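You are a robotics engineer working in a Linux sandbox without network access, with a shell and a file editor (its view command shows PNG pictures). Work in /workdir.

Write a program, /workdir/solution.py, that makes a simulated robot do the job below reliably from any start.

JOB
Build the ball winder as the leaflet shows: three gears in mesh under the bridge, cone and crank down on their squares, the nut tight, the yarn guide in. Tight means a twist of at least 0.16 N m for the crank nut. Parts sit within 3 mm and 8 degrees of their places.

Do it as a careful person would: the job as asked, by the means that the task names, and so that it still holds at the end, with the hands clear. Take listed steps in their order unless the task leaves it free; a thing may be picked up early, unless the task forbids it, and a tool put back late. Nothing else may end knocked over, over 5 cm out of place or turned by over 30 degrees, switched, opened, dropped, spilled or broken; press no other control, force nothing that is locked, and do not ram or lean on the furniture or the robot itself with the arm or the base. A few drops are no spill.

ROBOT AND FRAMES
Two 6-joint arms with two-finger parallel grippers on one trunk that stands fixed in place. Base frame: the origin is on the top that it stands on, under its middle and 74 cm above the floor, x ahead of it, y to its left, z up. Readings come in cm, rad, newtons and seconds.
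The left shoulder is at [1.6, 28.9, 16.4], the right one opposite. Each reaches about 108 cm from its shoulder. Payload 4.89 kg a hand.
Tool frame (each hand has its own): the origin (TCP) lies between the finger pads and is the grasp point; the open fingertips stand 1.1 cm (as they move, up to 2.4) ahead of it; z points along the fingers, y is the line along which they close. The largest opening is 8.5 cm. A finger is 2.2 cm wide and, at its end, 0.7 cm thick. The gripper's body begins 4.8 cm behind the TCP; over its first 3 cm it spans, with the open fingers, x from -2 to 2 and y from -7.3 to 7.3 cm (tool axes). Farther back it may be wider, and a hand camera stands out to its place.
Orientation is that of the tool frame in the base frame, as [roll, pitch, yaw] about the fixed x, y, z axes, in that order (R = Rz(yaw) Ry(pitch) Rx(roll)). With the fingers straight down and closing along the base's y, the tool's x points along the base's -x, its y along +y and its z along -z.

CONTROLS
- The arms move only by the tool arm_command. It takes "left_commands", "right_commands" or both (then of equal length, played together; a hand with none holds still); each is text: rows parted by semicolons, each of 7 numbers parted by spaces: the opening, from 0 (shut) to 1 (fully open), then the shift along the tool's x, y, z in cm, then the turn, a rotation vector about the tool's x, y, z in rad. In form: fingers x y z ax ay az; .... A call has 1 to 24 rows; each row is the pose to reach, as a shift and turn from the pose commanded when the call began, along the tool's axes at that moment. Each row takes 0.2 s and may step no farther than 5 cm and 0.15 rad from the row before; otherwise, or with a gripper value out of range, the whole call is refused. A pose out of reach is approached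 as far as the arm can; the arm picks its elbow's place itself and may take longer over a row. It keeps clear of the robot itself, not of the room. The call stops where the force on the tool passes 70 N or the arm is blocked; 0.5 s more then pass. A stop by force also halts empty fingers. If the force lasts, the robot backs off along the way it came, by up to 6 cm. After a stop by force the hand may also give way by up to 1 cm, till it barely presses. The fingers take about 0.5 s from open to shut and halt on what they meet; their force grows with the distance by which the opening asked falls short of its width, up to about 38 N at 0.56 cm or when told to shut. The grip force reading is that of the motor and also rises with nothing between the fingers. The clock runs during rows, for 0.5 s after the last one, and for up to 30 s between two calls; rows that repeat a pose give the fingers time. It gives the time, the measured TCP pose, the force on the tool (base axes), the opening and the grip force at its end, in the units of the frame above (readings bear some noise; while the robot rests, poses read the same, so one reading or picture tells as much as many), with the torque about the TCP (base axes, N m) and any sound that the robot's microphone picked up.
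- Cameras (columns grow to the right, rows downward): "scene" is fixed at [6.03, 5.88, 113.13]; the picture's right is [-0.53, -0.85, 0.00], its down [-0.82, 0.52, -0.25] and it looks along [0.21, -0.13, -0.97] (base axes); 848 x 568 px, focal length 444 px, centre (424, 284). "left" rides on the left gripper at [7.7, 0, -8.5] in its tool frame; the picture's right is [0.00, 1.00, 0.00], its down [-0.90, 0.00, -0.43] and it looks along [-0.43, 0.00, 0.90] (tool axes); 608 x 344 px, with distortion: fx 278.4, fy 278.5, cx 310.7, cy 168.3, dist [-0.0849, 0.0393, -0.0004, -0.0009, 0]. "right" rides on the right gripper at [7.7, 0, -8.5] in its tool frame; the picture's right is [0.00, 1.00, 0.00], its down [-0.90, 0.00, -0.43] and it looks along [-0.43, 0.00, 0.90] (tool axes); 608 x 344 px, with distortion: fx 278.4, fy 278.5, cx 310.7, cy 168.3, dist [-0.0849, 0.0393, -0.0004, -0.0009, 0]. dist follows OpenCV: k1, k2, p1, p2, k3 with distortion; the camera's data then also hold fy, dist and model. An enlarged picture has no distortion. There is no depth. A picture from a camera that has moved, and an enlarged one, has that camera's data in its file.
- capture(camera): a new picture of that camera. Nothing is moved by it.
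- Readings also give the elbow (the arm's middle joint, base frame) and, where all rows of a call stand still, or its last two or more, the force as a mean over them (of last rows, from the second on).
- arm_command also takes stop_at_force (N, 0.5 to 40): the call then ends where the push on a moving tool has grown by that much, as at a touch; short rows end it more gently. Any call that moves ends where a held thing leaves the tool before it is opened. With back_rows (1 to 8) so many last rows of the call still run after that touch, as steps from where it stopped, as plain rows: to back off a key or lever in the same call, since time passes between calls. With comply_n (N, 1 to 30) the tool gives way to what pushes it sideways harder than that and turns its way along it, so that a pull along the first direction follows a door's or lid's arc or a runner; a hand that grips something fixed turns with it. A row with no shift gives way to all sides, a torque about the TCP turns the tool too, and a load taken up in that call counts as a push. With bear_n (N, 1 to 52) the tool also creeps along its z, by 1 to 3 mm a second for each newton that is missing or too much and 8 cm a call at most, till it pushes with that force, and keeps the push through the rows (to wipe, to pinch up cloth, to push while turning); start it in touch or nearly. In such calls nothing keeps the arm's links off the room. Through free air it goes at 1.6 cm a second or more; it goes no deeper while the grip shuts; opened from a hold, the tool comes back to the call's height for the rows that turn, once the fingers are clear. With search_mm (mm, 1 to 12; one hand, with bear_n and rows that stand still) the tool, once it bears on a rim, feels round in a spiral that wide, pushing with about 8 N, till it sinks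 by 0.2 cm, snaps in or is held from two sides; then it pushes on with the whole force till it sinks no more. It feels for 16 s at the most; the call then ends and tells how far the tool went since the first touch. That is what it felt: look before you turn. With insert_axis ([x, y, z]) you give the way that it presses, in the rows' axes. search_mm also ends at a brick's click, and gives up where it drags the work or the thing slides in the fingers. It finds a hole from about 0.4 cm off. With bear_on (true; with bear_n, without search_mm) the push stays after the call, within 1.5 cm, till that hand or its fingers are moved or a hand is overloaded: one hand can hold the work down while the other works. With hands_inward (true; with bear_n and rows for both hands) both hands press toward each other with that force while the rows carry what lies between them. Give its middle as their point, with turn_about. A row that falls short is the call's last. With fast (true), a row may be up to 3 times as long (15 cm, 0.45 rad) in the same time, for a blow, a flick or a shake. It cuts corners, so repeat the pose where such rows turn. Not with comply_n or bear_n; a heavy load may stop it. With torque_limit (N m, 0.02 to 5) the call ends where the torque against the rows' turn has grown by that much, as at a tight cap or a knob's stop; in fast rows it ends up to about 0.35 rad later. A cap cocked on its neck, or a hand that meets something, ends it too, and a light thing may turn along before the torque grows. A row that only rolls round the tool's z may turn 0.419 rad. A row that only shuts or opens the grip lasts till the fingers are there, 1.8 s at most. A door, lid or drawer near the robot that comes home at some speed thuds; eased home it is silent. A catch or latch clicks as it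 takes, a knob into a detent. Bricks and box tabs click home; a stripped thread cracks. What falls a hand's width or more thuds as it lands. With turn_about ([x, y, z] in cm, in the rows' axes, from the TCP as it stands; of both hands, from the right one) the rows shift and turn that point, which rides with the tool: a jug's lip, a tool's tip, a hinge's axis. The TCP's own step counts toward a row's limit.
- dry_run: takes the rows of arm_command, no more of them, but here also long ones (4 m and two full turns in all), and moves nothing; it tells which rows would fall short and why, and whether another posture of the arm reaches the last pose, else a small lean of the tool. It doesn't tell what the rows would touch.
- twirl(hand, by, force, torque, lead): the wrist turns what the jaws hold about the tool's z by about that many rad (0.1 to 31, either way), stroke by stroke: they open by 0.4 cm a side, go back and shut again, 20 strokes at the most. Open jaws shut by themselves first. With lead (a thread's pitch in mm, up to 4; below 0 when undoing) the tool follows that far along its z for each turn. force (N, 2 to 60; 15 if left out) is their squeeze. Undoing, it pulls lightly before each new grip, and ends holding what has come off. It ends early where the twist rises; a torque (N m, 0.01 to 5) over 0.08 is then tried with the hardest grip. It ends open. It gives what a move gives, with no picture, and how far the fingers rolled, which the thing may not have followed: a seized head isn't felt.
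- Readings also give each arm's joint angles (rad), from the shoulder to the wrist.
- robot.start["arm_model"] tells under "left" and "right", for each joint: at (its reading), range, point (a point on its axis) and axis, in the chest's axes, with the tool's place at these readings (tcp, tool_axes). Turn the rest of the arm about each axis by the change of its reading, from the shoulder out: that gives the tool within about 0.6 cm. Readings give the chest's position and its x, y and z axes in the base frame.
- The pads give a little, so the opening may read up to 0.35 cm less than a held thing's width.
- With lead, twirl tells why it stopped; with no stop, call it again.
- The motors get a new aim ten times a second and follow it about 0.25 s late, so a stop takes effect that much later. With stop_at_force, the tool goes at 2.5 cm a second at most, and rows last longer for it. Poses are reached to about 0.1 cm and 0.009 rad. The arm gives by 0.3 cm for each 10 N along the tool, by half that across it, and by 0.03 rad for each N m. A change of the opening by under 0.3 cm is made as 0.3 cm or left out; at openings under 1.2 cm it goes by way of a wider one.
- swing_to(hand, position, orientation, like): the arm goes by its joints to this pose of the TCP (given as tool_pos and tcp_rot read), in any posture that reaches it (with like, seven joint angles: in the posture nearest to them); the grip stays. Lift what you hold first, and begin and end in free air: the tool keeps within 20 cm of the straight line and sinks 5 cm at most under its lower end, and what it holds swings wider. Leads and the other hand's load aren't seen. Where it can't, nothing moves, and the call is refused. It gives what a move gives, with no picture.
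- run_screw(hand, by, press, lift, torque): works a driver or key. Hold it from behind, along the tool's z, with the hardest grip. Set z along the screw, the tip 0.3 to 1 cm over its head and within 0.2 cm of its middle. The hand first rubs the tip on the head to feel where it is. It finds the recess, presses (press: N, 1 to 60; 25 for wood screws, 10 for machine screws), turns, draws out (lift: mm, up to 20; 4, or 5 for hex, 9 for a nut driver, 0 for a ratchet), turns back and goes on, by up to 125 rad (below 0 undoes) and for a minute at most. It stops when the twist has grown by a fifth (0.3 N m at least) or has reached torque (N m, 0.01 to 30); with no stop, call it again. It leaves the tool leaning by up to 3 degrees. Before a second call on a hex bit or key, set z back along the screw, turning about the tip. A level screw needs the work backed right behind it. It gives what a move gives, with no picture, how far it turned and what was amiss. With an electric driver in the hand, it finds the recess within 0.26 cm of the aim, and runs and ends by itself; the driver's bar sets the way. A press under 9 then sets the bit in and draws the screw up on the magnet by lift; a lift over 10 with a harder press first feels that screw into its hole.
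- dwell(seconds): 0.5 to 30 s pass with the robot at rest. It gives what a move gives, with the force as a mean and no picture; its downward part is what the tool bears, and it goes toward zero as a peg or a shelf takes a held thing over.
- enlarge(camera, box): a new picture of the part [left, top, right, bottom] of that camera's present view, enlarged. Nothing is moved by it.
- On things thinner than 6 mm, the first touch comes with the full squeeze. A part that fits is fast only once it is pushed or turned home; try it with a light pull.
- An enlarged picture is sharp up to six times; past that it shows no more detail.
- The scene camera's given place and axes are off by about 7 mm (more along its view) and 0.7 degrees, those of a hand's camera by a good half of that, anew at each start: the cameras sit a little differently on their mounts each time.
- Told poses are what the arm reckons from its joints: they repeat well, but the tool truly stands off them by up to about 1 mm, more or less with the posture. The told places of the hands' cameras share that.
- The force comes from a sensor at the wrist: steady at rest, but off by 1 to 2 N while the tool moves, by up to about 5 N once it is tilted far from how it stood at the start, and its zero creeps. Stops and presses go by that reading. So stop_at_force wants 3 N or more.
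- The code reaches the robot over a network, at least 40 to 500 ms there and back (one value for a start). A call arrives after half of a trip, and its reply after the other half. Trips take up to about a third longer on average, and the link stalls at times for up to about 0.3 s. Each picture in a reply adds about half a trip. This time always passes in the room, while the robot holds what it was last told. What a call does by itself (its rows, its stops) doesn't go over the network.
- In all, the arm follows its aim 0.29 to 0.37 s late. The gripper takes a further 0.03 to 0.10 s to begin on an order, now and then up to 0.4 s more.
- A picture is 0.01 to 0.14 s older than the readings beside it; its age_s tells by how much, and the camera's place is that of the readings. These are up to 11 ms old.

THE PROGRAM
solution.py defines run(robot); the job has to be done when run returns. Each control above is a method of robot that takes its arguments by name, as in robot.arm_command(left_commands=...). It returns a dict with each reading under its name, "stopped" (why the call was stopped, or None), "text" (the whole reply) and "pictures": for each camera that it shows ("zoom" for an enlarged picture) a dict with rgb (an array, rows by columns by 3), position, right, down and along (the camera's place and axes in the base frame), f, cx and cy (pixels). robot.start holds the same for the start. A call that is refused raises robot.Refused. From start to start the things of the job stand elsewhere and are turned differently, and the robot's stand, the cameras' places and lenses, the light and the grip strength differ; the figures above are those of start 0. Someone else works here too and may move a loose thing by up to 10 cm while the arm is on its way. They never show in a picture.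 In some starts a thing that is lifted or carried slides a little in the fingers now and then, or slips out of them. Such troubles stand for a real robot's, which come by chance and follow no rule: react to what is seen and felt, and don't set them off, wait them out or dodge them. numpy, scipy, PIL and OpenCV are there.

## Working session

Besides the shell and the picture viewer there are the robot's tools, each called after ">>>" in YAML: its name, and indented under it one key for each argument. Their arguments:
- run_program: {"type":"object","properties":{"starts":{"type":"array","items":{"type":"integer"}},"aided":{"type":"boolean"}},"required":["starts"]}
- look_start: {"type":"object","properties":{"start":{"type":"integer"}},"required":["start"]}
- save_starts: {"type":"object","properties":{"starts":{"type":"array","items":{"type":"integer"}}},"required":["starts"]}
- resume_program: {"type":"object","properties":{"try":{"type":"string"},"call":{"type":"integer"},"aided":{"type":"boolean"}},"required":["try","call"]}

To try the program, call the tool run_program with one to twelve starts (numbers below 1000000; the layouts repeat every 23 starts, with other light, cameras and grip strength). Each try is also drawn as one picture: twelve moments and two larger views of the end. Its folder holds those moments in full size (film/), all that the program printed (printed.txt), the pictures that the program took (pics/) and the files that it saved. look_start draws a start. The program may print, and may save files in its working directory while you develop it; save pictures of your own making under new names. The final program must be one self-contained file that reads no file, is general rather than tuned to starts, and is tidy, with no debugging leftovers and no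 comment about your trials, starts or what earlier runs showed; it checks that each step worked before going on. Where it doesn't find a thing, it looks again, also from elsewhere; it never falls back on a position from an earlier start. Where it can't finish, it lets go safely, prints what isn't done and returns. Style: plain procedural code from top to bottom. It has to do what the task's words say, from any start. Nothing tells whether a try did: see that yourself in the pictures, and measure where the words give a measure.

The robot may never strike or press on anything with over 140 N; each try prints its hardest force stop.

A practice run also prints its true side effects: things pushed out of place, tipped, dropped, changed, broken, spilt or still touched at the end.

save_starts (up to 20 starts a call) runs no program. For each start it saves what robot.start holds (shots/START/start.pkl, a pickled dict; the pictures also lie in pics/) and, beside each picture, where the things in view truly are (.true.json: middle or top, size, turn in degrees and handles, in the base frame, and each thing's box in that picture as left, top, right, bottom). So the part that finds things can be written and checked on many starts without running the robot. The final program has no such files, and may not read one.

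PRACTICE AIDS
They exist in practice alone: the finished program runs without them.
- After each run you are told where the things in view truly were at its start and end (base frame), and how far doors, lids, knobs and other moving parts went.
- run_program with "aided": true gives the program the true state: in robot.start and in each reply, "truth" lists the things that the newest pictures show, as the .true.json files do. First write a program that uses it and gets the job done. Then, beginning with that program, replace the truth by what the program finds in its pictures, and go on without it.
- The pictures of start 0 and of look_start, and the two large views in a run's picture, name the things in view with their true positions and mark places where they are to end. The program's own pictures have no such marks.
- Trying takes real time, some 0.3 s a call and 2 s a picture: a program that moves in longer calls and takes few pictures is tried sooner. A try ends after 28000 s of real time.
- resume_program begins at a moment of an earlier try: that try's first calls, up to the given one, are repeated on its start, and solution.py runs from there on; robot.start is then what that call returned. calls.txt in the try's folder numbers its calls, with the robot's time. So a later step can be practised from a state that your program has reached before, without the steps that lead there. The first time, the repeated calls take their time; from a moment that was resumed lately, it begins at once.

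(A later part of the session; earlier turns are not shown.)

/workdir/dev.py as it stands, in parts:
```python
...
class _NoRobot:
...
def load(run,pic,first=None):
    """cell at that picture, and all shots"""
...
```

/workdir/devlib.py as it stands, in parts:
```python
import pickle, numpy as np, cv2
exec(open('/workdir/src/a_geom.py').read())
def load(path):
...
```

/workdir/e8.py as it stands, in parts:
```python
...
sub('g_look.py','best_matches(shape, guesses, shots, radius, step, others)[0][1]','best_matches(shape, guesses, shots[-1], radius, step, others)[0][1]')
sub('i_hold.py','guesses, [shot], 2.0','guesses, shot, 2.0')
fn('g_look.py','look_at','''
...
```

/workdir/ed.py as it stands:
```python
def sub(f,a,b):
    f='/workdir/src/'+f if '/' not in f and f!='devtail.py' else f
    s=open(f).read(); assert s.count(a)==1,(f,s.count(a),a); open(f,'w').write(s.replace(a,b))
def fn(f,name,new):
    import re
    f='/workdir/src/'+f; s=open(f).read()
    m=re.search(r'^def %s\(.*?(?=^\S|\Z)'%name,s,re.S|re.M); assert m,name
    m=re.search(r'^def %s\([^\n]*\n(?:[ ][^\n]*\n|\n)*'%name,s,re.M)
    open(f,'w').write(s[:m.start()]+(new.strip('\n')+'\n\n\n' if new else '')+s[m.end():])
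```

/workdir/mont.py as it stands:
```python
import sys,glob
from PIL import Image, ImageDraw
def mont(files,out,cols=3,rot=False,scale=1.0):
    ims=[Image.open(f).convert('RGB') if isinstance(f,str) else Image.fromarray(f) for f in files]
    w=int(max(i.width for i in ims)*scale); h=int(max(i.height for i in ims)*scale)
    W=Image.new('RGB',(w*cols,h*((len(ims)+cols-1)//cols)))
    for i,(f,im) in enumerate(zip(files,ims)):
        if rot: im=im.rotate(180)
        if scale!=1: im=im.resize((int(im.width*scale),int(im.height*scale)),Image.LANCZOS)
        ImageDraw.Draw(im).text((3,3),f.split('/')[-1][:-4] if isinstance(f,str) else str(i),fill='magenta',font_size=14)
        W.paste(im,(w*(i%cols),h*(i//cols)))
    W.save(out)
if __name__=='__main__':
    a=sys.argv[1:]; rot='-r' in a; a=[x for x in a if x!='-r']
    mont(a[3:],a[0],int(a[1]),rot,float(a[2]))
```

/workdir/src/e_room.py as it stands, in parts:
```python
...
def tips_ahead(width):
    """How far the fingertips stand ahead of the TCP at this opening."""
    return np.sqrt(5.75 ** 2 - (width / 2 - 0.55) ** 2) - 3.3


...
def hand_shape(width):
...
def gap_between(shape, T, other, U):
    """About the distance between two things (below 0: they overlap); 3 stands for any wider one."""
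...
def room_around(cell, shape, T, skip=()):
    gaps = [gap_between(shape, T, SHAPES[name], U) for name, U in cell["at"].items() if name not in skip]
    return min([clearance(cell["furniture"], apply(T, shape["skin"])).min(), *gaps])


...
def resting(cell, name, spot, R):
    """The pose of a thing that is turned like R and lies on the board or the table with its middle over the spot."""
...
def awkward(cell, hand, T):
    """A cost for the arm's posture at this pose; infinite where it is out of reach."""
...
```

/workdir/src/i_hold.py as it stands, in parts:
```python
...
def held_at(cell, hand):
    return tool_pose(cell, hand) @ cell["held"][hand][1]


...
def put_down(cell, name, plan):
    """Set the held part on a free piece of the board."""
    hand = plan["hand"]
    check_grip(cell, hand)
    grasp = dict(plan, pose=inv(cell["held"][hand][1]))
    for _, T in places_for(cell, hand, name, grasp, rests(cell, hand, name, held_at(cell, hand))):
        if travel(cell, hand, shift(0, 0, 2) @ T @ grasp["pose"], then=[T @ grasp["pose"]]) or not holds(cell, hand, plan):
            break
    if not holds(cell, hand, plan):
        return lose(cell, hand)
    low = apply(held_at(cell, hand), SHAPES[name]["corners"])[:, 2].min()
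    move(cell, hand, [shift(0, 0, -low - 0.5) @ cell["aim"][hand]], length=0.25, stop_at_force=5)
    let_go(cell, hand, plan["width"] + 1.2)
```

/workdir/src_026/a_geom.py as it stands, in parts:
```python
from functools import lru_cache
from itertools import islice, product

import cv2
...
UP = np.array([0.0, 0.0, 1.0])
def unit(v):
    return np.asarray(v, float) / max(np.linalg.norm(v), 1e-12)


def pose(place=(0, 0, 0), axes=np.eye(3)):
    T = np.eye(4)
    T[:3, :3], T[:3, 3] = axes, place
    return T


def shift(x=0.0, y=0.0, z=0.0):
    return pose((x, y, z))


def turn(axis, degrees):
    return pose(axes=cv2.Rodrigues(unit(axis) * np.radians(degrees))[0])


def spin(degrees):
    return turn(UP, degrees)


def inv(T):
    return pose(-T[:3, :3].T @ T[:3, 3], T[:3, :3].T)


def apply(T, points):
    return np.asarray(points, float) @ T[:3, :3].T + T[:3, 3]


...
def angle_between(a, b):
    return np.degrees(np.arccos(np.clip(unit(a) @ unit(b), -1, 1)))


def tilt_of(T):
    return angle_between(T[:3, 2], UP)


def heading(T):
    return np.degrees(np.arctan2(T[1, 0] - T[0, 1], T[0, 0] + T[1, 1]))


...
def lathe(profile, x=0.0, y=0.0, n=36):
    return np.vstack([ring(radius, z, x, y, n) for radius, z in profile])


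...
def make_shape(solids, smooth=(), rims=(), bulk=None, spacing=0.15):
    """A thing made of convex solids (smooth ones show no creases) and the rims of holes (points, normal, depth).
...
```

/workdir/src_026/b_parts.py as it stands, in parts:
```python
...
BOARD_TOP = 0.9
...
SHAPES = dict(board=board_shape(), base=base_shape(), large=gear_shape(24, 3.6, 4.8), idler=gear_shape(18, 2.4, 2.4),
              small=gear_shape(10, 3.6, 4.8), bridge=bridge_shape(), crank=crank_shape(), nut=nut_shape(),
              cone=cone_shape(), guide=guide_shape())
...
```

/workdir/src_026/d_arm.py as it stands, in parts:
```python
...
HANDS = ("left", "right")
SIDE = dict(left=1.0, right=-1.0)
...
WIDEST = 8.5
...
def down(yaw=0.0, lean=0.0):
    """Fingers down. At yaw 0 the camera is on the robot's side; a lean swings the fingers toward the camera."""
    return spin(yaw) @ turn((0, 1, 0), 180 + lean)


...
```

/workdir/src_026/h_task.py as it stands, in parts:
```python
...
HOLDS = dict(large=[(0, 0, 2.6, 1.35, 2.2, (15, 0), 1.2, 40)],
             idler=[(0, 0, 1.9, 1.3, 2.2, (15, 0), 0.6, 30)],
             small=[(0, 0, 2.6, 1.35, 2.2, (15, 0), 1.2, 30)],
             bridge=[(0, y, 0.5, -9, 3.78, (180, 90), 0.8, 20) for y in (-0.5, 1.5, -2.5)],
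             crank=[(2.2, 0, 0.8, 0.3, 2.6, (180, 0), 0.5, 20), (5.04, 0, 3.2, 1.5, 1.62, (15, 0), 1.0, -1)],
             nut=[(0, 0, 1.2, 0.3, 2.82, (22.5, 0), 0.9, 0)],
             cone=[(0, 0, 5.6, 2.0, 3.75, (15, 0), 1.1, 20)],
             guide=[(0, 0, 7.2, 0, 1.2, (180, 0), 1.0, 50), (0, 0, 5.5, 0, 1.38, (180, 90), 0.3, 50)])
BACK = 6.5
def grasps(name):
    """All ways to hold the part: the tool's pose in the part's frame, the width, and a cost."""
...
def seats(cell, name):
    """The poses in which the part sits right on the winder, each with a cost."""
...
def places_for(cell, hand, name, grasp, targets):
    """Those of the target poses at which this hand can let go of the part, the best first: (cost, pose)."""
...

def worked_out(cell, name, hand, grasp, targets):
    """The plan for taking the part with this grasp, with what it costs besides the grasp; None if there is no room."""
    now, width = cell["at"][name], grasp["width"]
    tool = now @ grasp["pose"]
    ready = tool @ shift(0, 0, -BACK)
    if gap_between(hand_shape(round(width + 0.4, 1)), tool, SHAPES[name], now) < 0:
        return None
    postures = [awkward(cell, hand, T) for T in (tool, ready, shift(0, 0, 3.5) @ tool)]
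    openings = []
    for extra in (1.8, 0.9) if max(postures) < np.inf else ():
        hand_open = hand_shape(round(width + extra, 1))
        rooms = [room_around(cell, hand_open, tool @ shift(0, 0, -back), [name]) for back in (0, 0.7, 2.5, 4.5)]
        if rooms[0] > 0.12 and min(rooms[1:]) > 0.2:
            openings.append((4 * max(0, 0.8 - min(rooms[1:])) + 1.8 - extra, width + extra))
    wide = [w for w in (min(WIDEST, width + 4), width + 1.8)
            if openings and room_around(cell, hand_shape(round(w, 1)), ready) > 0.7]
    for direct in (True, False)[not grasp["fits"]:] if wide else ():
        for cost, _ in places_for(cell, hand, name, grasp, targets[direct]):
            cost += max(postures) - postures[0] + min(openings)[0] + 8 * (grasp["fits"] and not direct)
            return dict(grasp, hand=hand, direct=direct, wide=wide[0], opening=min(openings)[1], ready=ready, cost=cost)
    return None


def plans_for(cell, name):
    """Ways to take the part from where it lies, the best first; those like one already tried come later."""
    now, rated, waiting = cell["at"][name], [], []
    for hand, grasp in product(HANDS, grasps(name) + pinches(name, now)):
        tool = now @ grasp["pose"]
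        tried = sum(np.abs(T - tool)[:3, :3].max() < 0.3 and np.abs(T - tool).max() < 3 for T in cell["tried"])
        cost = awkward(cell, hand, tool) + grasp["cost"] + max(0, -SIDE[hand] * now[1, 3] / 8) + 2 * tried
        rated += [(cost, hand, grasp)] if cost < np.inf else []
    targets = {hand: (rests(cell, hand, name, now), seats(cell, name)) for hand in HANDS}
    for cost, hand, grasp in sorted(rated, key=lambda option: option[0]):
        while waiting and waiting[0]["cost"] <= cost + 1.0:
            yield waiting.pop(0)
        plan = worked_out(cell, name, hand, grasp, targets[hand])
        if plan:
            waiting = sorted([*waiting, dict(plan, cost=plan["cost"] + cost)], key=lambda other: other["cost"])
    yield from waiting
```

```bash
cd /workdir && cat t9.py dev.py ed.py ev.sh dr.sh mkresume.py; cat t23.py t16.py
```

```text
exec(open('/workdir/dev.py').read())
def mkcell(start):
    cell=dict(now=start,arm={h:read_arm(start,h) for h in HANDS},at={},held={},mount={h:np.eye(4) for h in HANDS})
    cell['furniture']=furniture(cell); return cell
for d in sys.argv[1:]:
    st=int(d.split('start')[1])
    L=pickle.load(open(d+'/log.pkl','rb')); TR={}
    for k in range(len(L[:40]),0,-1): TR.update(truth_of(L[k-1:k]))
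    for f in glob.glob(f'shots/{st%23}/pics/*.true.json'):
        for x in json.load(open(f))['things']:
            if x['name'] in NAMES: TR.setdefault(NAMES[x['name']],x)
    cell=mkcell(L[0][2]); shots=[]
    for n,kw,o in L:
        if n=='arm_command': cell['now']=o
        if n=='enlarge' and len(shots)<4: shots.append(new_shot(cell,o['pictures']['zoom'],kw['camera']))
    out=[]; t0=time.time()
    for name in ('base','board','large','idler','small','cone','bridge','nut','crank'):
        t=time.time()
        if name=='board': c=[(1,find_board(cell,shots))]; cell['at']['guide']=c[0][1]@shift(*STAND,1.3)@spin(90)
        else: c=sightings(cell,name,shots)
        if not c: out.append(name+' NONE'); continue
        cell['at'][name]=c[0][1]; cell['furniture']=furniture(cell)
        err=np.linalg.norm(apply(c[0][1],SHAPES[name]['middle'])[:2]-TR[name]['centre'][:2])
        out.append('%s %.1f%s %.2f/%.2f'%(name[:3],err,'!!!' if err>2 else '',c[0][0],c[1][0] if len(c)>1 else 0)+(' y%.0f'%heading(c[0][1]) if name in('base','bridge') else '')+(' (%.1fs)'%(time.time()-t) if st==0 else ''))
    print(st,' | '.join(out),'%.0fs'%(time.time()-t0),flush=True)
import pickle,glob,time,sys,json,os
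for f in sorted(glob.glob('/workdir/src/*.py')): exec(compile(open(f).read(),f,'exec'))
from mont import mont
np.set_printoptions(suppress=True,linewidth=170,precision=3)
def draw(s,items,scale=1,others=(),rot=True):
    im=cv2.resize(s['rgb'],None,fx=scale,fy=scale,interpolation=cv2.INTER_CUBIC)
    for name,T in items:
        p,t,w=visible_edges(SHAPES[name],T,s,others)
        if not len(p): continue
        for u,v in (project(s,apply(T,p))+0.5)*scale-0.5:
            cv2.circle(im,(int(u*16),int(v*16)),10,(0,255,0) if name not in('base','board') else (255,0,255),-1,cv2.LINE_AA,4)
    return im[::-1,::-1].copy() if rot else im
NAMES={"winder project board":'board',"winder base":'base',"gear bridge":'bridge',"large gear":'large',"idler gear":'idler',"small gear":'small',"winding cone":'cone',"winder crank":'crank',"crank nut":'nut',"yarn guide":'guide'}
def truth_of(L,upto=None):
    T={}
    for n,kw,o in L[:upto]:
        if isinstance(o,dict) and o.get('truth'):
            t=o['truth']; t=t['things'] if isinstance(t,dict) else t
            for x in t:
                if x['name'] in NAMES: T[NAMES[x['name']]]=x
    return T
class _NoRobot:
    class Refused(Exception): pass
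    def dry_run(s,**k): return dict(text="every row is in reach")
def load(run,pic,first=None):
    """cell at that picture, and all shots"""
    L=pickle.load(open(run+'/log.pkl','rb')); PP=pickle.load(open(run+'/shots.pkl','rb')); P=PP[pic]
    start=L[0][2]
    zs=[o['pictures']['zoom'] for n,kw,o in L if n=='enlarge']
    shots=[]
    for p,z in zip(PP,zs):
        s=dict(p['shot']); s['rgb']=z['rgb']; shots.append(s)
    k=[i for i,e in enumerate(L) if e[0]=='enlarge'][pic]
    now=[o for nm,kw,o in L[:k+1] if isinstance(o,dict) and 'left_tool_pos' in o][-1]
    width={h:now[h+'_width'] for h in HANDS}
    r=_NoRobot(); r.start=start
    cell=dict(robot=r,now=now,moved=False,at=P['at'],held=P['held'],done=P['done'],mount=P['mount'],width=width,arm={h:read_arm(start,h) for h in HANDS},**P.get('extra',{}))
    cell["aim"], cell["furniture"] = {hand: tool_pose(cell, hand) for hand in HANDS}, furniture(cell)
    cell["parked"] = {hand: balls_of(arm, joints_for(arm, parking(hand))) for hand, arm in cell["arm"].items()}; cell["tried"]=[]
    class Lazy(list):
        def __getitem__(s,i):
            x=list.__getitem__(s,i)
            if isinstance(x,dict) and 'lab' not in x: x['lab']=cv2.GaussianBlur(cv2.cvtColor(x["rgb"].astype(np.float32)/255,cv2.COLOR_RGB2Lab),(0,0),0.8)
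            return x
    return cell,Lazy(shots),L,PP
from scipy.spatial import cKDTree
def fit_dims(build,dims,free,T,shots,cams=None,fitcam=False,reaches=(10,6,4,3),fixpose=(),per_shot=False,verbose=True):
    """joint fit of named dims, pose and (optionally) a shared camera correction"""
    dims=dict(dims); D=np.eye(4) if cams is None else cams
    for reach in reaches:
      for it in range(2):
        shape=build(dims); A=[];B=[]
        var=[build({**dims,k:dims[k]+0.004}) for k in free]
        centre=apply(T,shape['middle'])
        for si,s in enumerate(shots):
            s['pose']=s['told']@D@s.get('own',np.eye(4))
            e=visible_edges(shape,T,s)
            if len(e[0])<5: continue
            P=apply(T,e[0]); across,off,clear=match_edges(s,P,e[1]@T[:3,:3].T,reach)
            w=np.sqrt(e[2]*clear/(1+(off/(0.35*reach))**2))
            rows,b=edge_equations(s,T,e,reach,centre)
            rc,_=edge_equations(s,T,e,reach,s['pose'][:3,3]); Rc=s['pose'][:3,:3]
            rc=-np.c_[rc[:,:3]@Rc,rc[:,3:]@Rc]
            uv=project(s,P); Jd=np.zeros((len(P),len(free)))
            for j,v in enumerate(var):
                d,i=cKDTree(np.c_[v['point'],0.05*np.abs(v['tangent'])]).query(np.c_[e[0],0.05*np.abs(e[1])])
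                dp=v['point'][i]-e[0]; dp-=e[1]*(dp*e[1]).sum(1,keepdims=True); dp[np.linalg.norm(dp,axis=1)>0.012]=0
                Jd[:,j]=((project(s,apply(T,e[0]+dp))-uv)*across).sum(1)/0.004*w
            own=np.zeros((len(P),6*len(shots))); 
            if per_shot: own[:,6*si:6*si+6]=rc
            A.append(np.c_[rows,rc*fitcam,Jd,own]); B.append(b)
        A=np.vstack(A);B=np.concatenate(B); n=A.shape[1]
        for k in fixpose: A[:,k]=0
        pri=np.zeros((6*len(shots),n)); pb=np.zeros(6*len(shots)); wv=np.array([40]*3+[1200]*3)*1.0
        for si,s in enumerate(shots):
            pri[6*si:6*si+6,12+len(free)+6*si:12+len(free)+6*si+6]=np.diag(wv); pb[6*si:6*si+6]=-wv*to_vector(s.get('own',np.eye(4)))
        x=np.linalg.lstsq(np.vstack([A,pri,np.eye(n)*6]),np.r_[B,pb*per_shot,np.zeros(n)],rcond=None)[0]
        T=moved(T,x[:6],centre); D=D@from_vector(x[6:12])
        for j,k in enumerate(free): dims[k]+=x[12+j]
        if per_shot:
            for si,s in enumerate(shots): s['own']=s.get('own',np.eye(4))@from_vector(x[12+len(free)+6*si:][:6])
      if verbose: print(reach,'rms',np.sqrt((B**2).mean()).round(3),'sup',round(edge_support(build(dims),T,shots),3))
    for s in shots: s['pose']=s['told']@D@s.get('own',np.eye(4))
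    return dims,T,D
def sub(f,a,b):
    f='/workdir/src/'+f if '/' not in f and f!='devtail.py' else f
    s=open(f).read(); assert s.count(a)==1,(f,s.count(a),a); open(f,'w').write(s.replace(a,b))
def fn(f,name,new):
    import re
    f='/workdir/src/'+f; s=open(f).read()
    m=re.search(r'^def %s\(.*?(?=^\S|\Z)'%name,s,re.S|re.M); assert m,name
    m=re.search(r'^def %s\([^\n]*\n(?:[ ][^\n]*\n|\n)*'%name,s,re.M)
    open(f,'w').write(s[:m.start()]+(new.strip('\n')+'\n\n\n' if new else '')+s[m.end():])
#!/bin/bash
# ev.sh RUN: events per start
for d in runs/$1_start*; do echo -n "${d#runs/}: "; grep -E "^> do_step|< put_down|< lose|take_hold  -> False|fit_part  -> False|push_home  -> False|sits_right  -> False|twist_on_nut  ->|close_in  -> None|look_for  -> None|= sightings.*pic[0-9][0-9]|Traceback|search_mm" $d/notes.txt | sed -E 's/^> do_step +([a-z]{2}).*/[\1]/; s/.*put_down.*/pd/; s/.*< lose.*/LOSE/; s/.*take_hold.*/TH!/; s/.*fit_part.*/FIT!/; s/.*push_home.*/PUSH!/; s/.*sits_right.*/SIT!/; s/.*twist_on_nut +-> ([-0-9.]+).*/\1/; s/.*close_in.*/CI!/; s/.*look_for.*/LF!/; s/.*= sightings.*/sv/; s/.*search_mm.*/srch/' | tr '\n' ' ' | sed -E 's/^(sv )*//; s/(\[..\] )+(\[..\] )/\2/g'; echo; done
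#!/bin/bash
# dr.sh RUN: drops and what followed
for d in runs/$1_start*; do echo -n "${d#runs/0}: "; grep -E "DROP|^< do_step|< put_down|take_hold  -> False|push_home  -> False|sits_right  -> False|close_in  -> None|look_for  -> None|= sightings.*pic[0-9][0-9]|Traceback|held thing left" $d/notes.txt | sed -E 's/ *DROP ([a-z]+) from \[ *([-0-9]+)[.0-9]* +([-0-9]+)[.0-9]* +([-0-9]+)[.0-9]* *\] truth (.*)/@   \1 (\2 \3 \4) \5 :/; s/ yaw [-0-9.]+//; s/^< do_step  -> True.*/ok/; s/^< do_step  -> False.*/FAIL/; s/.*put_down.*/pd/; s/.*take_hold.*/TH!/; s/.*push_home.*/PUSH!/; s/.*sits_right.*/SIT!/; s/.*close_in.*/CI!/; s/.*look_for.*/LF!/; s/.*= sightings.*/sv/; s/.*held thing left.*/slip/' | tr '\n' ' ' | sed -E 's/^(sv )*//; s/(ok )+/ok /g; s/,//g' | tr '@' '\n'; echo; done
"""python3 mkresume.py RUN PIC bodyfile : builds solution.py that goes on from that picture's call"""
import sys,pickle,base64,glob,zlib,numpy as np
run,pic,body=sys.argv[1],int(sys.argv[2]),(sys.argv+[''])[3]
L=pickle.load(open(run+'/log.pkl','rb')); P=pickle.load(open(run+'/shots.pkl','rb'))[pic]
n=P['call']; k=[i for i,e in enumerate(L) if e[0]=='enlarge'][pic]; start=dict(L[0][2])
start['pictures']={h:dict(f=p['f'],cx=p['cx'],cy=p['cy'],rgb=np.zeros(p['rgb'].shape,np.uint8)) for h,p in start['pictures'].items()}
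start.pop('truth',None)
now=[o for nm,kw,o in L[:k+1] if isinstance(o,dict) and 'left_tool_pos' in o][-1]
now={k:v for k,v in now.items() if k not in('pictures','truth')}
width={h:start[h+'_width'] if start[h+'_grasp_force']<20 else 0.0 for h in ('left','right')}
for nm,kw,o in L[:k+1]:
    if nm=='arm_command':
        for h in width:
            if h+'_commands' in kw: width[h]=8.5*float(kw[h+'_commands'].split(';')[-1].split()[0])
st=dict(start=start,now=now,width=width,at=P['at'],held=P['held'],done=P['done'],mount=P['mount'],extra=P.get('extra',{}),n=n)
src=''.join(open(f).read() for f in sorted(glob.glob('src/*.py')))
src+='''
import pickle as _pk, base64 as _b64, zlib as _z
_ST=_pk.loads(_z.decompress(_b64.b64decode("%s")))
def resumed(robot):
    robot.start=_ST["start"]; robot.n=_ST["n"]
    cell=dict(robot=robot,now=_ST["now"],moved=False,at=_ST["at"],held=_ST["held"],done=_ST["done"],mount=_ST["mount"],width=_ST["width"],
              arm={hand: read_arm(robot.start, hand) for hand in HANDS},**_ST["extra"])
    cell["aim"], cell["furniture"] = {hand: tool_pose(cell, hand) for hand in HANDS}, furniture(cell)
    cell["parked"] = {hand: balls_of(arm, joints_for(arm, parking(hand))) for hand, arm in cell["arm"].items()}; cell["tried"]=[]
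    return cell
def find_things(cell):
    global STEPS
    STEPS = STEPS[len(cell["done"]):]
    return True
new_cell = resumed
'''%base64.b64encode(zlib.compress(pickle.dumps(st))).decode()
src+=(open(body).read() if body else '')+open('devtail.py').read()
compile(src,'s','exec'); open('solution.py','w').write(src)
print('resume',run,'call',n,'held',{h:v[0] for h,v in P['held'].items()},'done',P['done'])
from dev import *
for run,pic in (('runs/027_start59',100),('runs/027_start63',139),('runs/027_start47',92)):
    cell,S,L,PP=load(run,pic); cell['held']={}; cell['at'].pop('guide',None)
    print(run,cell['at']['base'][:2,3])
    stand=cell['at']['board']@shift(*STAND,1.3)@spin(90)
    for tname,T0 in (('seat',seats(cell,'guide')[0][1]),('stand',stand)):
      for first,w in ((90,1.38),(0,1.2)):
        out=[]
        for lean in (30,40,50,60):
            best=[]
            for hand in HANDS:
                b=np.inf
                for yaw in (first,first+180):
                    for sg in (1,-1):
                        tool=T0@shift(0,0,5.5)@down(yaw,sg*lean)@shift(0,0,-0.4-tips_ahead(w))
                        if room_around(cell,hand_shape(w+0.9),tool,['guide'])>0.1: b=min(b,awkward(cell,hand,tool))
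                best.append(round(float(b),1))
            out.append((lean,best))
        print('  ',tname,first,out)
from dev import *
def show(cell,name,n=4):
    t=time.time(); print(' at',cell['at'][name][:3,3],cell['at'][name][:3,2])
    for p in islice(plans_for(cell,name),n):
        T=cell['at'][name]@p['pose']; q=joints_for(cell['arm'][p['hand']],T)
        pl=next(places_for(cell,p['hand'],name,p,rests(cell,p['hand'],name,cell['at'][name])))[1]
        print('  ',p['hand'],p['direct'],round(p['cost'],1),'z',T[:3,2].round(2),'y',T[:3,1].round(2),'w%.1f'%p['width'],round(elbow_room(cell,p['hand'],q),1),q[2].round(2),'->t%.0f'%tilt_of(pl),'%.0fs'%(time.time()-t))
if __name__=='__main__':
  for run,name,k in (('024_start29','nut',42),('024_start37','nut',42),('024_start33','nut',50)):
    cell,shots,L,PP=load('runs/'+run,k)
    if name not in cell['at']: cell['at'][name]=pickle.load(open('nut_%s.pkl'%run[-2:],'rb'))
    show(cell,name)
```

```bash
cd /workdir && ls runs | tr '\n' ' '; echo; (python3 t9.py runs/026_start3* runs/026_start40 > o1.txt 2>&1 &  python3 t9.py runs/026_start42 runs/026_start45 runs/026_start47 runs/026_start5* > o2.txt 2>&1; wait); cat o1.txt o2.txt
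```

```text
002_start1 004_start1 005_start1 006_start1 007_start1 008_start1 009_start0 009_start10 009_start12 009_start14 009_start17 009_start19 009_start2 009_start21 009_start3 009_start4 009_start6 009_start8 010_start8 011_start8 012_start8 013_start10 013_start14 013_start6 014_start8 015_start8 016_start8 017_start8 018_start8 019_start8 020_start8 021_start8 022_start1 022_start11 022_start16 022_start18 022_start20 022_start5 023_start1 023_start11 023_start16 023_start18 023_start20 023_start5 024_start23 024_start25 024_start26 024_start27 024_start29 024_start30 024_start33 024_start37 024_start43 024_start44 025_start26 025_start27 025_start29 025_start33 025_start37 025_start44 026_start31 026_start32 026_start35 026_start36 026_start38 026_start40 026_start42 026_start45 026_start47 026_start51 026_start53 026_start55 027_start35 027_start47 027_start56 027_start57 027_start59 027_start61 027_start63 027_start65 
31 bas 0.1 0.48/0.02 y0 | boa 0.2 1.00/0.00 | lar 0.2 0.20/0.00 | idl 0.1 0.25/0.05 | sma 0.6 0.23/0.01 | con 0.6 0.56/0.07 | bri 0.7 0.74/0.09 y0 | nut 0.2 0.50/0.13 | cra 0.6 0.44/0.11 28s
32 bas 0.5 0.42/0.02 y0 | boa 0.4 1.00/0.00 | lar 0.4 0.18/0.01 | idl 0.6 0.22/0.02 | sma 0.8 0.32/0.04 | con 0.1 0.52/0.17 | bri 0.5 0.44/0.16 y0 | nut 0.8 0.42/0.24 | cra 0.5 0.90/0.10 31s
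35 bas 0.3 0.38/0.03 y0 | boa 0.4 1.00/0.00 | lar 0.5 0.17/0.01 | idl 0.5 0.22/0.04 | sma 0.6 0.21/0.02 | con 0.4 0.56/0.09 | bri 0.4 0.63/0.19 y0 | nut 0.6 0.44/0.22 | cra 1.3 0.32/0.12 32s
36 bas 0.3 0.42/0.02 y0 | boa 0.2 1.00/0.00 | lar 0.4 0.22/0.00 | idl 0.4 0.26/0.02 | sma 1.4 0.29/0.01 | con 0.2 0.63/0.08 | bri 0.1 0.49/0.25 y0 | nut 0.2 0.55/0.28 | cra 0.5 0.37/0.13 33s
38 bas 1.1 0.43/0.01 y0 | boa 0.5 1.00/0.00 | lar 0.6 0.16/0.00 | idl 0.6 0.22/0.04 | sma 1.1 0.28/0.01 | con 0.4 0.62/0.14 | bri 0.6 0.89/0.21 y0 | nut 0.6 0.43/0.26 | cra 0.4 0.40/0.10 33s
40 bas 0.8 0.31/0.12 y0 | boa 0.6 1.00/0.00 | lar 0.5 0.15/0.01 | idl 0.2 0.23/0.03 | sma 0.8 0.29/0.02 | con 0.8 0.48/0.10 | bri 0.5 1.12/0.13 y0 | nut 0.8 0.51/0.25 | cra 1.1 0.65/0.11 33s
42 bas 0.6 0.49/0.05 y0 | boa 0.1 1.00/0.00 | lar 0.4 0.16/0.01 | idl 0.6 0.25/0.03 | sma 0.1 0.32/0.04 | con 0.2 0.49/0.11 | bri 0.3 0.49/0.25 y0 | nut 0.2 0.47/0.20 | cra 0.5 0.50/0.12 27s
45 bas 0.5 0.37/0.03 y0 | boa 0.5 1.00/0.00 | lar 0.1 0.17/0.01 | idl 0.3 0.22/0.04 | sma 0.5 0.30/0.01 | con 0.6 0.68/0.10 | bri 0.5 0.47/0.12 y0 | nut 0.7 0.55/0.20 | cra 0.3 0.32/0.17 32s
47 bas 0.8 0.42/0.01 y0 | boa 0.2 1.00/0.00 | lar 0.4 0.24/0.01 | idl 0.3 0.20/0.04 | sma 0.4 0.28/0.02 | con 0.2 0.51/0.15 | bri 0.3 0.47/0.13 y0 | nut 0.2 0.46/0.20 | cra 0.6 0.60/0.08 33s
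51 bas 0.4 0.39/0.02 y0 | boa 0.6 1.00/0.00 | lar 0.8 0.14/0.00 | idl 0.5 0.21/0.03 | sma 0.7 0.29/0.02 | con 0.0 0.55/0.10 | bri 0.6 0.56/0.23 y0 | nut 0.3 0.33/0.16 | cra 0.7 0.28/0.10 32s
53 bas 1.4 0.53/0.03 y0 | boa 0.6 1.00/0.00 | lar 1.5 0.25/0.01 | idl 0.6 0.19/0.03 | sma 1.4 0.31/0.02 | con 0.6 0.65/0.06 | bri 0.9 0.61/0.18 y0 | nut 0.4 0.36/0.33 | cra 0.5 0.69/0.14 34s
55 bas 0.8 0.47/0.02 y0 | boa 0.3 1.00/0.00 | lar 0.3 0.17/0.00 | idl 0.4 0.21/0.04 | sma 0.3 0.31/0.01 | con 0.4 0.59/0.11 | bri 0.3 0.68/0.13 y0 | nut 0.4 0.45/0.23 | cra 0.4 0.80/0.12 33s
```

View /workdir/start0/pics/000_scene.png

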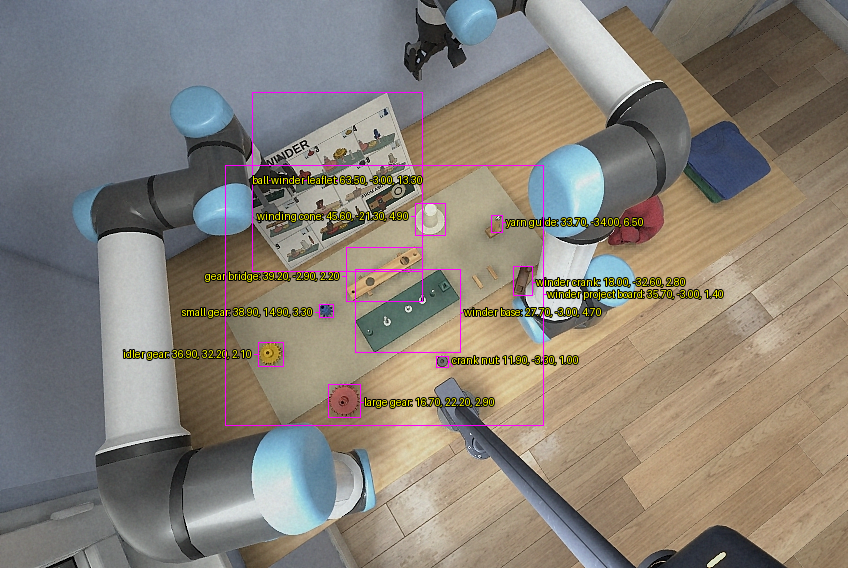

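```bash
cd /workdir && cp -r src src_028pre && cat > e10.py <<'EOF'
from ed import *
sub('a_geom.py','from functools import lru_cache\n','from functools import lru_cache\nfrom heapq import heappop, heappush\n')
sub('h_task.py','''             guide=[(0, 0, 7.2, 0, 1.2, (180, 0), 1.0, 50), (0, 0, 5.5, 0, 1.38, (180, 90), 0.3, 50)])''',
'''             guide=[(0, 0, 7.2, 0, 1.2, (180, 0), 1.0, 50), (0, 0, 5.5, 0, 1.38, (180, 90), 0.3, 50),
                    *[(0, y, 5.5, 0, 1.38, (180, 90), 0, 50) for y in (0.45, -0.45)],
                    *[(x, 0, 5.5, 0, 1.2, (180, 0), 0, 50) for x in (0.45, -0.45)]])''')
fn('h_task.py','pinches','''
def squeezed(points):
    """Of points in the fingertips' frame: the width and the middle of what the pads meet, and how skew it sits.

    None if they get no hold on it."""
    inside = points[(np.abs(points[:, 0]) < 1.1) & (np.abs(points[:, 2] + 1.8) < 1.8)]
    firm = inside[(np.abs(inside[:, 0]) < 0.9) & (inside[:, 2] < -0.2)]
    if len(firm) == 0:
        return None
    low, high = inside[:, 1].min(), inside[:, 1].max()
    touched = firm[firm[:, 1] < low + 0.12, ::2], firm[firm[:, 1] > high - 0.12, ::2]
    if not (all(map(len, touched)) and 0.8 < high - low < 7.8):
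        return None
    return high - low, (low + high) / 2, cdist(*touched).min() / (high - low)


def pinches(name, now):
    """Ways to just pinch the part as it lies, so as to put it down better.

    The fingers close level or along one of the part's axes, round its middle or on its nearest edge."""
    points, found = apply(now, SHAPES[name]["point"]), []
    centre = apply(now, HOLDS[name][1 if name == "guide" else 0][:3])
    first = np.degrees(np.arctan2(*now[1::-1, 2])) if 20 < tilt_of(now) < 160 else heading(now)
    axes = [spin(first + yaw)[:3, 1] for yaw in range(0, 360, 15)]
    axes += [axis for axis in (*now[:3, :3].T, *-now[:3, :3].T) if 0.15 < abs(axis[2]) < 0.9]
    for axis, lean in product(axes, range(-60, 61, 15)):
        along = unit(axis * axis[2] - UP)
        hand = pose(centre, np.c_[np.cross(axis, along), axis, along]) @ turn((0, 1, 0), lean)
        across = apply(inv(hand), points)
        edge = across[np.abs(across[:, 0]) < 1.1, 2].min(initial=0) + 1.3
        for depth, floor in [(1.1, 0.3), (1.1, 0.3 + BOARD_TOP), (0.45, 0.3)] + [(edge, 0.3)] * int(edge < 0):
            tips = hand @ shift(0, 0, depth)
            tips = shift(0, 0, max(0, floor - tips[2, 3] + 1.1 * abs(tips[2, 0]))) @ tips
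            width, middle, skew = squeezed(apply(inv(tips), points)) or (0, 0, np.inf)
            if skew < 0.5:
                found.append(dict(pose=inv(now) @ tips @ shift(0, middle, -tips_ahead(width)), width=width,
                                  fits=False, cost=15 + 15 * skew - 2 * depth))
    return found
''')
fn('h_task.py','rests','''
def free_spot(cell, hand, name):
    """The handiest place on the board that has room for the part."""
    shape = SHAPES[name]
    spots = [apply(cell["at"]["board"], (x, y, 0)) for x in range(-11, 12, 2) for y in range(-36, 37, 3)]
    spots.sort(key=lambda spot: np.linalg.norm(spot[:2] - (38, SIDE[hand] * 19)))
    reach = max(5.5 if name == "guide" else 4.0, np.hypot(*(shape["corners"] - shape["middle"]).T[:2]).max())
    free = make_shape([lathe([(reach + 1.5, 1.2), (reach + 1.5, 5)], n=12)], spacing=0.7)
    return max(spots, key=lambda spot: min(0.0, room_around(cell, free, pose(spot), [name]) - 0.25))


def rests(cell, name, grasp, spot):
    """Poses in which the part can be put down at the spot, to be taken anew: each with a cost.

    The nearer to upright the better; the guide can't stand, and is best laid down with its eye to the left."""
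    turns = [np.eye(4)] + [down(0, lean) @ inv(grasp["pose"]) for lean in range(-60, 61, 15)]
    poses = [shift(0, 0, 0.25) @ resting(cell, name, spot, spin(yaw) @ R) for R in turns for yaw in range(0, 360, 45)]
    return [(angle_between(T[:3, 2], (0, 1, 0) if name == "guide" else UP) / 6, T) for T in poses]
''')
fn('h_task.py','worked_out','''
def worked_out(cell, name, grasp, spot):
    """The plan for taking the part with this grasp, with what it costs besides the grasp; None if there is no room."""
    now, hand, width = cell["at"][name], grasp["hand"], grasp["width"]
    tool = now @ grasp["pose"]
    ready, openings = tool @ shift(0, 0, -BACK), []
    if gap_between(hand_shape(round(width + 0.4, 1)), tool, SHAPES[name], now) < 0:
        return None
    for extra in (1.8, 0.9):
        hand_open = hand_shape(round(min(WIDEST, width + extra), 1))
        rooms = [room_around(cell, hand_open, tool @ shift(0, 0, -back), [name]) for back in (0, 0.7, 2.5, 4.5)]
        if rooms[0] > 0.12 and min(rooms[1:]) > 0.2:
            openings.append((4 * max(0, 0.8 - min(rooms[1:])) + 1.8 - extra, width + extra))
    wide = [w for w in (min(WIDEST, width + 4), min(WIDEST, width + 1.8))
            if openings and room_around(cell, hand_shape(round(w, 1)), ready) > 0.7]
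    worst = max(awkward(cell, hand, T) for T in (ready, shift(0, 0, 3.5) @ tool)) if wide else np.inf
    for direct in (True, False)[not grasp["fits"]:] if worst < np.inf else ():
        targets = seats(cell, name) if direct else rests(cell, name, grasp, spot)
        for cost, _ in places_for(cell, hand, name, grasp, targets):
            cost += max(0, worst - grasp["posture"]) + min(openings)[0] + 8 * (grasp["fits"] and not direct)
            return dict(grasp, direct=direct, wide=wide[0], opening=min(openings)[1], ready=ready, cost=cost)
    return None
''')
fn('h_task.py','plans_for','''
def plans_for(cell, name):
    """Ways to take the part from where it lies, the best first; those like one already tried come later.

    Each is worked out, in two stages, only when its cost so far is the least."""
    now, queue = cell["at"][name], []
    spots = {hand: free_spot(cell, hand, name) for hand in HANDS}
    for number, (hand, grasp) in enumerate(product(HANDS, grasps(name) + pinches(name, now))):
        tool = now @ grasp["pose"]
        tried = sum(np.abs(T - tool)[:3, :3].max() < 0.3 and np.abs(T - tool).max() < 3 for T in cell["tried"])
        cost = grasp["cost"] + max(0, -SIDE[hand] * now[1, 3] / 8) + 2 * tried
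        heappush(queue, (cost, number, dict(grasp, hand=hand)))
    while queue and queue[0][0] < np.inf:
        cost, number, plan = heappop(queue)
        if "posture" not in plan:
            plan["posture"] = awkward(cell, plan["hand"], now @ plan["pose"])
            heappush(queue, (cost + plan["posture"], number, plan))
        elif "ready" not in plan:
            plan = worked_out(cell, name, plan, spots[plan["hand"]])
            if plan:
                heappush(queue, (cost + plan["cost"] - 1.0, number, plan))
        else:
            yield dict(plan, cost=cost + 1.0)
''')
sub('i_hold.py','''rests(cell, hand, name, held_at(cell, hand))):''','''rests(cell, name, grasp, free_spot(cell, hand, name))):''')
EOF
python3 e10.py; cat bench.py mkbench.py | head -80; ./dr.sh 027
```

```text
import os; os.environ['OMP_NUM_THREADS']='1'; os.environ['OPENBLAS_NUM_THREADS']='1'
from dev import *
from multiprocessing import Pool
cv2.setNumThreads(1)
cases=pickle.load(open('bench.pkl','rb'))
def one(i):
    c=cases[i]; name=c['name']; s=dict(c['shot']); s['lab']=cv2.GaussianBlur(cv2.cvtColor(s["rgb"].astype(np.float32)/255,cv2.COLOR_RGB2Lab),(0,0),0.8)
    cell=dict(c['cell']); t=c['truth']; rng=np.random.default_rng(i)
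    spot=c['aim'] if c['wide'] else on_level(s,project(s,np.array(t['centre'])),2.5)[0]+np.r_[rng.uniform(-1,1,2),0]
    near=resting(cell,name,spot,np.eye(4)); t0=time.time()
    sup,T=locate(cell,name,[s],near,13.0 if c['wide'] else 2.0)
    d=np.linalg.norm(apply(T,SHAPES[name]['middle'])-t['centre']); dt=tilt_of(T)-t['tilt']
    if name=='bridge': dt=min(abs(dt),abs(180-tilt_of(T)-t['tilt']))
    return i,sup,d,dt,time.time()-t0,T
if __name__=='__main__':
    a=sys.argv[1:]
    ids=[i for i,c in enumerate(cases) if not a or c['name'] in a or str(i) in a or ('wide' in a and c['wide'])]
    with Pool(2) as p: R=p.map(one,ids,1)
    pickle.dump(R,open('bench_out.pkl','wb'))
    for name in STEPS:
      for wide in (False,True):
        rs=[r for r in R if cases[r[0]]['name']==name and cases[r[0]]['wide']==wide]
        if not rs: continue
        good=[r for r in rs if r[2]<(1.5 if wide else 0.7) and abs(r[3])<(15 if wide else 8)]
        print(name,'wide'*int(wide),'%d/%d'%(len(good),len(rs)),'sup',np.sort([r[1] for r in good])[:4].round(2),'%.0fs'%np.mean([r[4] for r in rs]),'| bad:',' '.join('#%d(s%.2f d%.1f t%d%+d)'%(r[0],r[1],r[2],cases[r[0]]['truth']['tilt'],r[3]) for r in rs if not any(r is g for g in good)))
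"""collects pictures of tilted or raised loose parts with their truth"""
from dev import *
cases=pickle.load(open('bench.pkl','rb')) if os.path.exists('bench.pkl') else []
for run in sorted(r for pat in sys.argv[1:] for r in glob.glob('runs/%s_start*'%pat)):
    if not os.path.exists(run+'/shots.pkl') or any(c['run']==run for c in cases): continue
    L=pickle.load(open(run+'/log.pkl','rb')); PP=pickle.load(open(run+'/shots.pkl','rb'))
    E=[o for n,kw,o in L if n=='enlarge']; seen={}
    for k,(P,o) in enumerate(zip(PP,E)):
        if not P['what'] or P['held'] or P['what'][0] in P['at'] or 'board' not in P['at']: continue
        name=P['what'][0]; t=[x for x in o.get('truth') or [] if NAMES.get(x['name'])==name]
        if not t: continue
        t=t[0]; s=dict(P['shot'],rgb=o['pictures']['zoom']['rgb'])
        if t['tilt']<8 and (t['foot_top_z'][0]<1.2 or name in('bridge','guide') and t['foot_top_z'][0]<1.8): continue
        if not in_picture(s,project(s,np.array(t['centre'])+np.array([(a,b,0) for a in(-1,1) for b in(-1,1)])*max(t['size'])*0.3)).all(): continue
        wide=344*np.linalg.norm(s['pose'][:3,3]-t['centre'])/s['f']>max(t['size'])+16
        key=(name,tuple(np.round(t['centre'])),wide); seen[key]=seen.get(key,0)+1
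        if seen[key]>2: continue
        cell,S,_,_=load(run,k); cell['now']={a:b for a,b in cell['now'].items() if a not in('pictures','truth','text')}; cell.pop('robot')
        cases.append(dict(run=run,pic=k,name=name,truth=t,cell=cell,shot=s,wide=wide,aim=on_level(s,np.array(s['rgb'].shape[1::-1])/2,2.5)[0]))
pickle.dump(cases,open('bench.pkl','wb'))
import collections; print(len(cases),collections.Counter((c['name'],c['wide']) for c in cases))
27_start35: ok 
   idler (26 5 13) [29.9 12.9 3.6] tilt 5 : sv sv sv LF! ok 
   small (22 -2 12) [26.9 1.7 4.5] tilt 0 : sv sv sv ok 
   bridge (25 2 13) [34.0 2.2 2.2] tilt 0 : sv 
   bridge (30 2 13) [33.9 2.2 2.2] tilt 0 : sv ok 
   crank (21 8 12) [35.4 7.6 2.0] tilt 100 : sv pd 
   crank (20 8 12) [9.6 1.5 1.3] tilt 90 : sv sv pd pd ok 
   cone (38 -13 16) [40.6 -16.8 4.9] tilt 0 : sv 
   cone (35 -11 16) [40.5 -16.8 4.9] tilt 0 : sv ok 
27_start47: ok 
   idler (30 6 14) [33.8 13.1 2.1] tilt 0 : sv 
   idler (25 -0 13) [30.1 5.7 3.6] tilt 6 : sv ok 
   nut (25 -7 13) [25.1 -9.8 3.4] tilt 39 : sv sv sv LF! ok PUSH! PUSH! ok 
27_start56: 
   large (27 3 13) [23.7 4.2 6.6] tilt 58 : sv sv sv LF! ok 
   small (41 -1 8) [44.6 -0.9 3.3] tilt 0 : sv ok PUSH! SIT! sv sv sv LF! ok pd ok 
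   guide (30 -18 13) [34.4 -16.8 1.5] tilt 90 : sv TH! pd sv pd sv CI! pd pd sv CI! ok 
27_start57: 
   large (25 6 13) [22.0 12.7 4.0] tilt 11 : sv ok 
   idler (27 -3 13) [34.0 1.5 2.9] tilt 17 : sv ok 
   bridge (31 -1 13) [38.6 -2.8 2.2] tilt 0 : sv ok pd ok pd ok 
   cone (41 -18 16) [45.1 -24.6 4.9] tilt 0 : sv 
   cone (28 -8 16) [39.4 -13.8 5.3] tilt 6 : sv ok 
   guide (30 -20 13) [35.5 -18.6 1.5] tilt 90 : sv slip pd sv pd sv CI! CI! CI! CI! CI! ok 
27_start59: ok 
   idler (36 19 14) [35.2 28.2 2.1] tilt 0 : sv 
   idler (30 1 13) [34.5 8.4 2.8] tilt 15 : sv ok 
   small (31 -1 11) [35.0 6.0 3.3] tilt 0 : sv 
   small (28 -6 11) [35.0 -2.6 2.6] tilt 119 : sv pd ok 
   cone (34 -13 16) [38.7 -18.6 4.9] tilt 0 : sv 
   cone (30 -9 16) [37.0 -16.5 4.9] tilt 0 : sv ok 
   guide (28 -15 13) [34.6 -14.7 1.5] tilt 90 : sv CI! CI! CI! CI! CI! CI! CI! ok 
27_start61: 
   large (24 28 11) [20.7 35.1 3.3] tilt 0 : sv 
   large (24 12 13) [25.8 21.2 3.3] tilt 0 : sv ok TH! sv ok 
   bridge (22 3 11) [27.7 3.0 2.6] tilt 48 : sv CI! CI! CI! CI! CI! CI! CI! ok 
   crank (22 4 12) [22.1 -6.5 4.8] tilt 106 : sv sv sv LF! ok pd 
   nut (22 8 12) [24.6 6.3 4.2] tilt 1 : sv sv sv LF! ok 
   guide (27 -19 13) [33.4 -20.4 1.5] tilt 90 : sv CI! TH! CI! pd sv sv sv pd pd pd ok 
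27_start63: 
   large (22 27 11) [20.4 33.5 3.3] tilt 0 : sv 
   large (25 23 13) [22.8 30.7 3.3] tilt 0 : sv ok 
   nut (27 -3 16) [29.2 -8.2 1.9] tilt 0 : sv 
   nut (24 6 12) [32.8 4.1 1.9] tilt 180 : sv SIT! SIT! SIT! SIT! SIT! SIT! ok 
   guide (25 -13 14) [29.6 -11.9 1.5] tilt 90 : sv pd ok 
27_start65: 
   large (23 7 13) [29.2 13.8 4.2] tilt 14 : sv 
   large (23 8 13) [29.3 13.7 4.1] tilt 13 : sv ok 
   idler (32 25 13) [31.6 31.5 2.1] tilt 0 : sv ok 
   small (22 -2 12) [26.9 -0.2 4.5] tilt 0 : sv ok slip sv CI! CI! CI! CI! CI! CI! CI! ok pd 
   crank (35 -6 13) [40.3 -10.9 2.0] tilt 100 : sv pd pd 
   crank (20 8 13) [28.8 4.5 5.0] tilt 42 : sv ok 
   nut (22 8 12) [24.0 3.8 7.2] tilt 90 : sv sv sv LF! ok 
   cone (22 -2 16) [30.0 -8.0 5.6] tilt 12 : sv 
   cone (27 -5 15) [30.6 -8.4 5.6] tilt 11 : sv ok 
   guide (26 -16 13) [29.6 -12.2 1.5] tilt 90 : sv sv sv LF! ok 
```

```bash
cd /workdir && python3 bench.py && cat > t26.py <<'EOF'
import os; os.environ['OMP_NUM_THREADS']='1'; os.environ['OPENBLAS_NUM_THREADS']='1'
from dev import *
from dev import _NoRobot
from multiprocessing import Pool
cv2.setNumThreads(1)
cases=pickle.load(open('bench.pkl','rb')); R=pickle.load(open('bench_out.pkl','rb'))
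seen=set(); todo=[]
for i,sup,d,dt,_,T in R:
    c=cases[i]; key=(c['run'],c['name'],tuple(np.round(c['truth']['centre'])))
    if d<0.7 and abs(dt)<8 and key not in seen and (len(sys.argv)<2 or c['name'] in sys.argv or str(i) in sys.argv): seen.add(key); todo.append((i,T))
def one(a):
    i,T=a; c=cases[i]; name=c['name']; cell=dict(c['cell'],robot=_NoRobot()); cell['at']=dict(cell['at'],**{name:T}); t=time.time(); out=[]
    for k in range(4):
        p=next(plans_for(cell,name),None)
        if p is None: out.append('NONE'); break
        tool=cell['at'][name]@p['pose']
        out.append('%s%s c%.0f l%.0f'%(p['hand'][0],' DIRECT' if p['direct'] else '',p['cost'],180-tilt_of(tool)))
        if p['direct']: break
        U=next(places_for(cell,p['hand'],name,p,rests(cell,name,p,free_spot(cell,p['hand'],name))))[1]
        out.append('->t%.0f'%tilt_of(U))
        if tilt_of(U)<50 and name!='guide': U=resting(cell,name,U[:3,3],spin(heading(U)))
        elif name=='guide': 
            z=unit(U[:3,2]*(1,1,0)); U=resting(cell,name,apply(U,SHAPES[name]['middle']),pose(axes=np.c_[np.cross(UP,z),UP,z]))
        else: U=shift(0,0,-0.25)@U
        cell['at'][name]=U
    return '#%d %s %s (%.0f %.0f %.1f) t%.0f: %s  %.0fs'%(i,c['run'][5:],name,*c['truth']['centre'],tilt_of(T),' '.join(out),time.time()-t)
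with Pool(2) as p:
    for r in p.imap(one,todo): print(r,flush=True)
EOF
python3 t26.py
```

```text
large  8/8 sup [0.69 0.69 0.7  0.73] 7s | bad: 
idler  5/5 sup [0.74 0.77 0.83 0.85] 6s | bad: 
small  3/3 sup [0.54 0.75 0.82] 3s | bad: 
bridge  2/4 sup [0.78 0.79] 18s | bad: #65(s0.63 d0.2 t0+13) #66(s0.48 d0.9 t0+7)
crank  18/20 sup [0.52 0.53 0.56 0.64] 9s | bad: #18(s0.62 d1.5 t100-13) #68(s0.25 d0.6 t100-17)
nut  10/10 sup [0.58 0.59 0.62 0.63] 2s | bad: 
cone  2/2 sup [0.7  0.71] 2s | bad: 
guide  21/24 sup [0.33 0.35 0.37 0.4 ] 6s | bad: #27(s0.29 d1.4 t90+10) #32(s0.29 d1.8 t90+7) #38(s0.38 d0.9 t90+3)
#0 025_start26 crank (13 11 2.6) t26: l c15 l0 ->t0 l DIRECT c2 l0  6s
#1 025_start29 crank (12 -17 2.7) t8: r DIRECT c4 l8  1s
#2 025_start29 nut (19 -40 1.3) t46: r c27 l60 ->t32 r DIRECT c0 l0  16s
#3 025_start29 nut (42 -13 2.3) t90: r c25 l0 ->t45 r DIRECT c0 l0  99s
#4 025_start33 nut (17 -19 1.4) t90: r c20 l60 ->t0 r DIRECT c0 l0  36s
#5 025_start37 nut (19 -42 1.4) t90: r c26 l60 ->t53 r c16 l13 ->t0 r DIRECT c0 l0  31s
#6 025_start37 nut (18 -42 1.4) t90: r c32 l45 ->t90 r c22 l30 ->t15 r DIRECT c0 l0  123s
#7 025_start37 nut (40 -12 2.3) t90: r c22 l15 ->t15 r DIRECT c0 l0  102s
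#8 025_start44 large (12 -4 2.9) t8: r DIRECT c6 l13  1s
#9 026_start35 crank (23 -41 2.5) t23: r DIRECT c9 l30  1s
#10 026_start38 crank (19 -25 3.6) t8: r DIRECT c5 l12  1s
#11 026_start42 crank (20 -20 3.4) t18: r c12 l13 ->t0 r DIRECT c2 l0  2s
#12 026_start45 crank (18 -28 2.8) t9: r c14 l17 ->t0 r DIRECT c2 l0  3s
#13 026_start51 large (24 18 5.1) t36: l DIRECT c5 l36  1s
#14 027_start35 idler (30 13 3.6) t5: l DIRECT c0 l5  1s
#16 027_start35 small (27 2 4.5) t0: l DIRECT c0 l0  1s
#17 027_start35 crank (23 -41 2.5) t23: r DIRECT c9 l30  1s
#19 027_start35 crank (10 2 1.3) t90: r c37 l30 ->t62 r c18 l13 ->t0 r DIRECT c1 l0  25s
#21 027_start35 crank (38 21 2.2) t90: l c21 l60 ->t15 l DIRECT c2 l0  36s
#22 027_start47 idler (30 6 3.6) t5: l DIRECT c0 l5  1s
#23 027_start56 large (24 4 6.6) t58: l DIRECT c8 l40  2s
#25 027_start56 crank (25 3 7.8) t21: l DIRECT c3 l11  1s
#26 027_start56 nut (17 -19 1.4) t90: r c24 l0 ->t30 r DIRECT c0 l0  51s
#28 027_start56 guide (34 -17 1.5) t88: r DIRECT c13 l58  1s
#29 027_start56 guide (36 -14 1.7) t88: r c19 l0 ->t88 r DIRECT c13 l60  6s
#31 027_start56 guide (38 -19 1.7) t94: r c16 l0 ->t94 r DIRECT c13 l60  3s
#33 027_start57 large (17 19 3.0) t9: l DIRECT c2 l7  1s
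#34 027_start57 large (22 13 4.0) t11: l DIRECT c2 l2  1s
#35 027_start57 idler (34 2 2.9) t16: l DIRECT c1 l16  1s
#36 027_start57 guide (36 -19 1.5) t87: r DIRECT c11 l57  1s
#39 027_start57 guide (40 -14 1.5) t87: r DIRECT c15 l37  1s
#40 027_start57 guide (34 -18 1.5) t89: r c19 l2 ->t90 r DIRECT c13 l60  4s
#42 027_start59 idler (34 8 2.8) t14: l DIRECT c1 l14  1s
#43 027_start59 small (35 -3 2.6) t119: r c26 l45 ->t29 r DIRECT c0 l0  36s
#44 027_start59 guide (35 -15 1.5) t90: r c26 l45 ->t90 r DIRECT c13 l60  7s
#46 027_start61 bridge (28 3 2.6) t49: NONE  5s
#48 027_start61 crank (19 -25 3.6) t8: r DIRECT c5 l12  1s
Still running in the background as job /tmp/bash_jobs.1000/8c441270ce20 (pid 7340).
```

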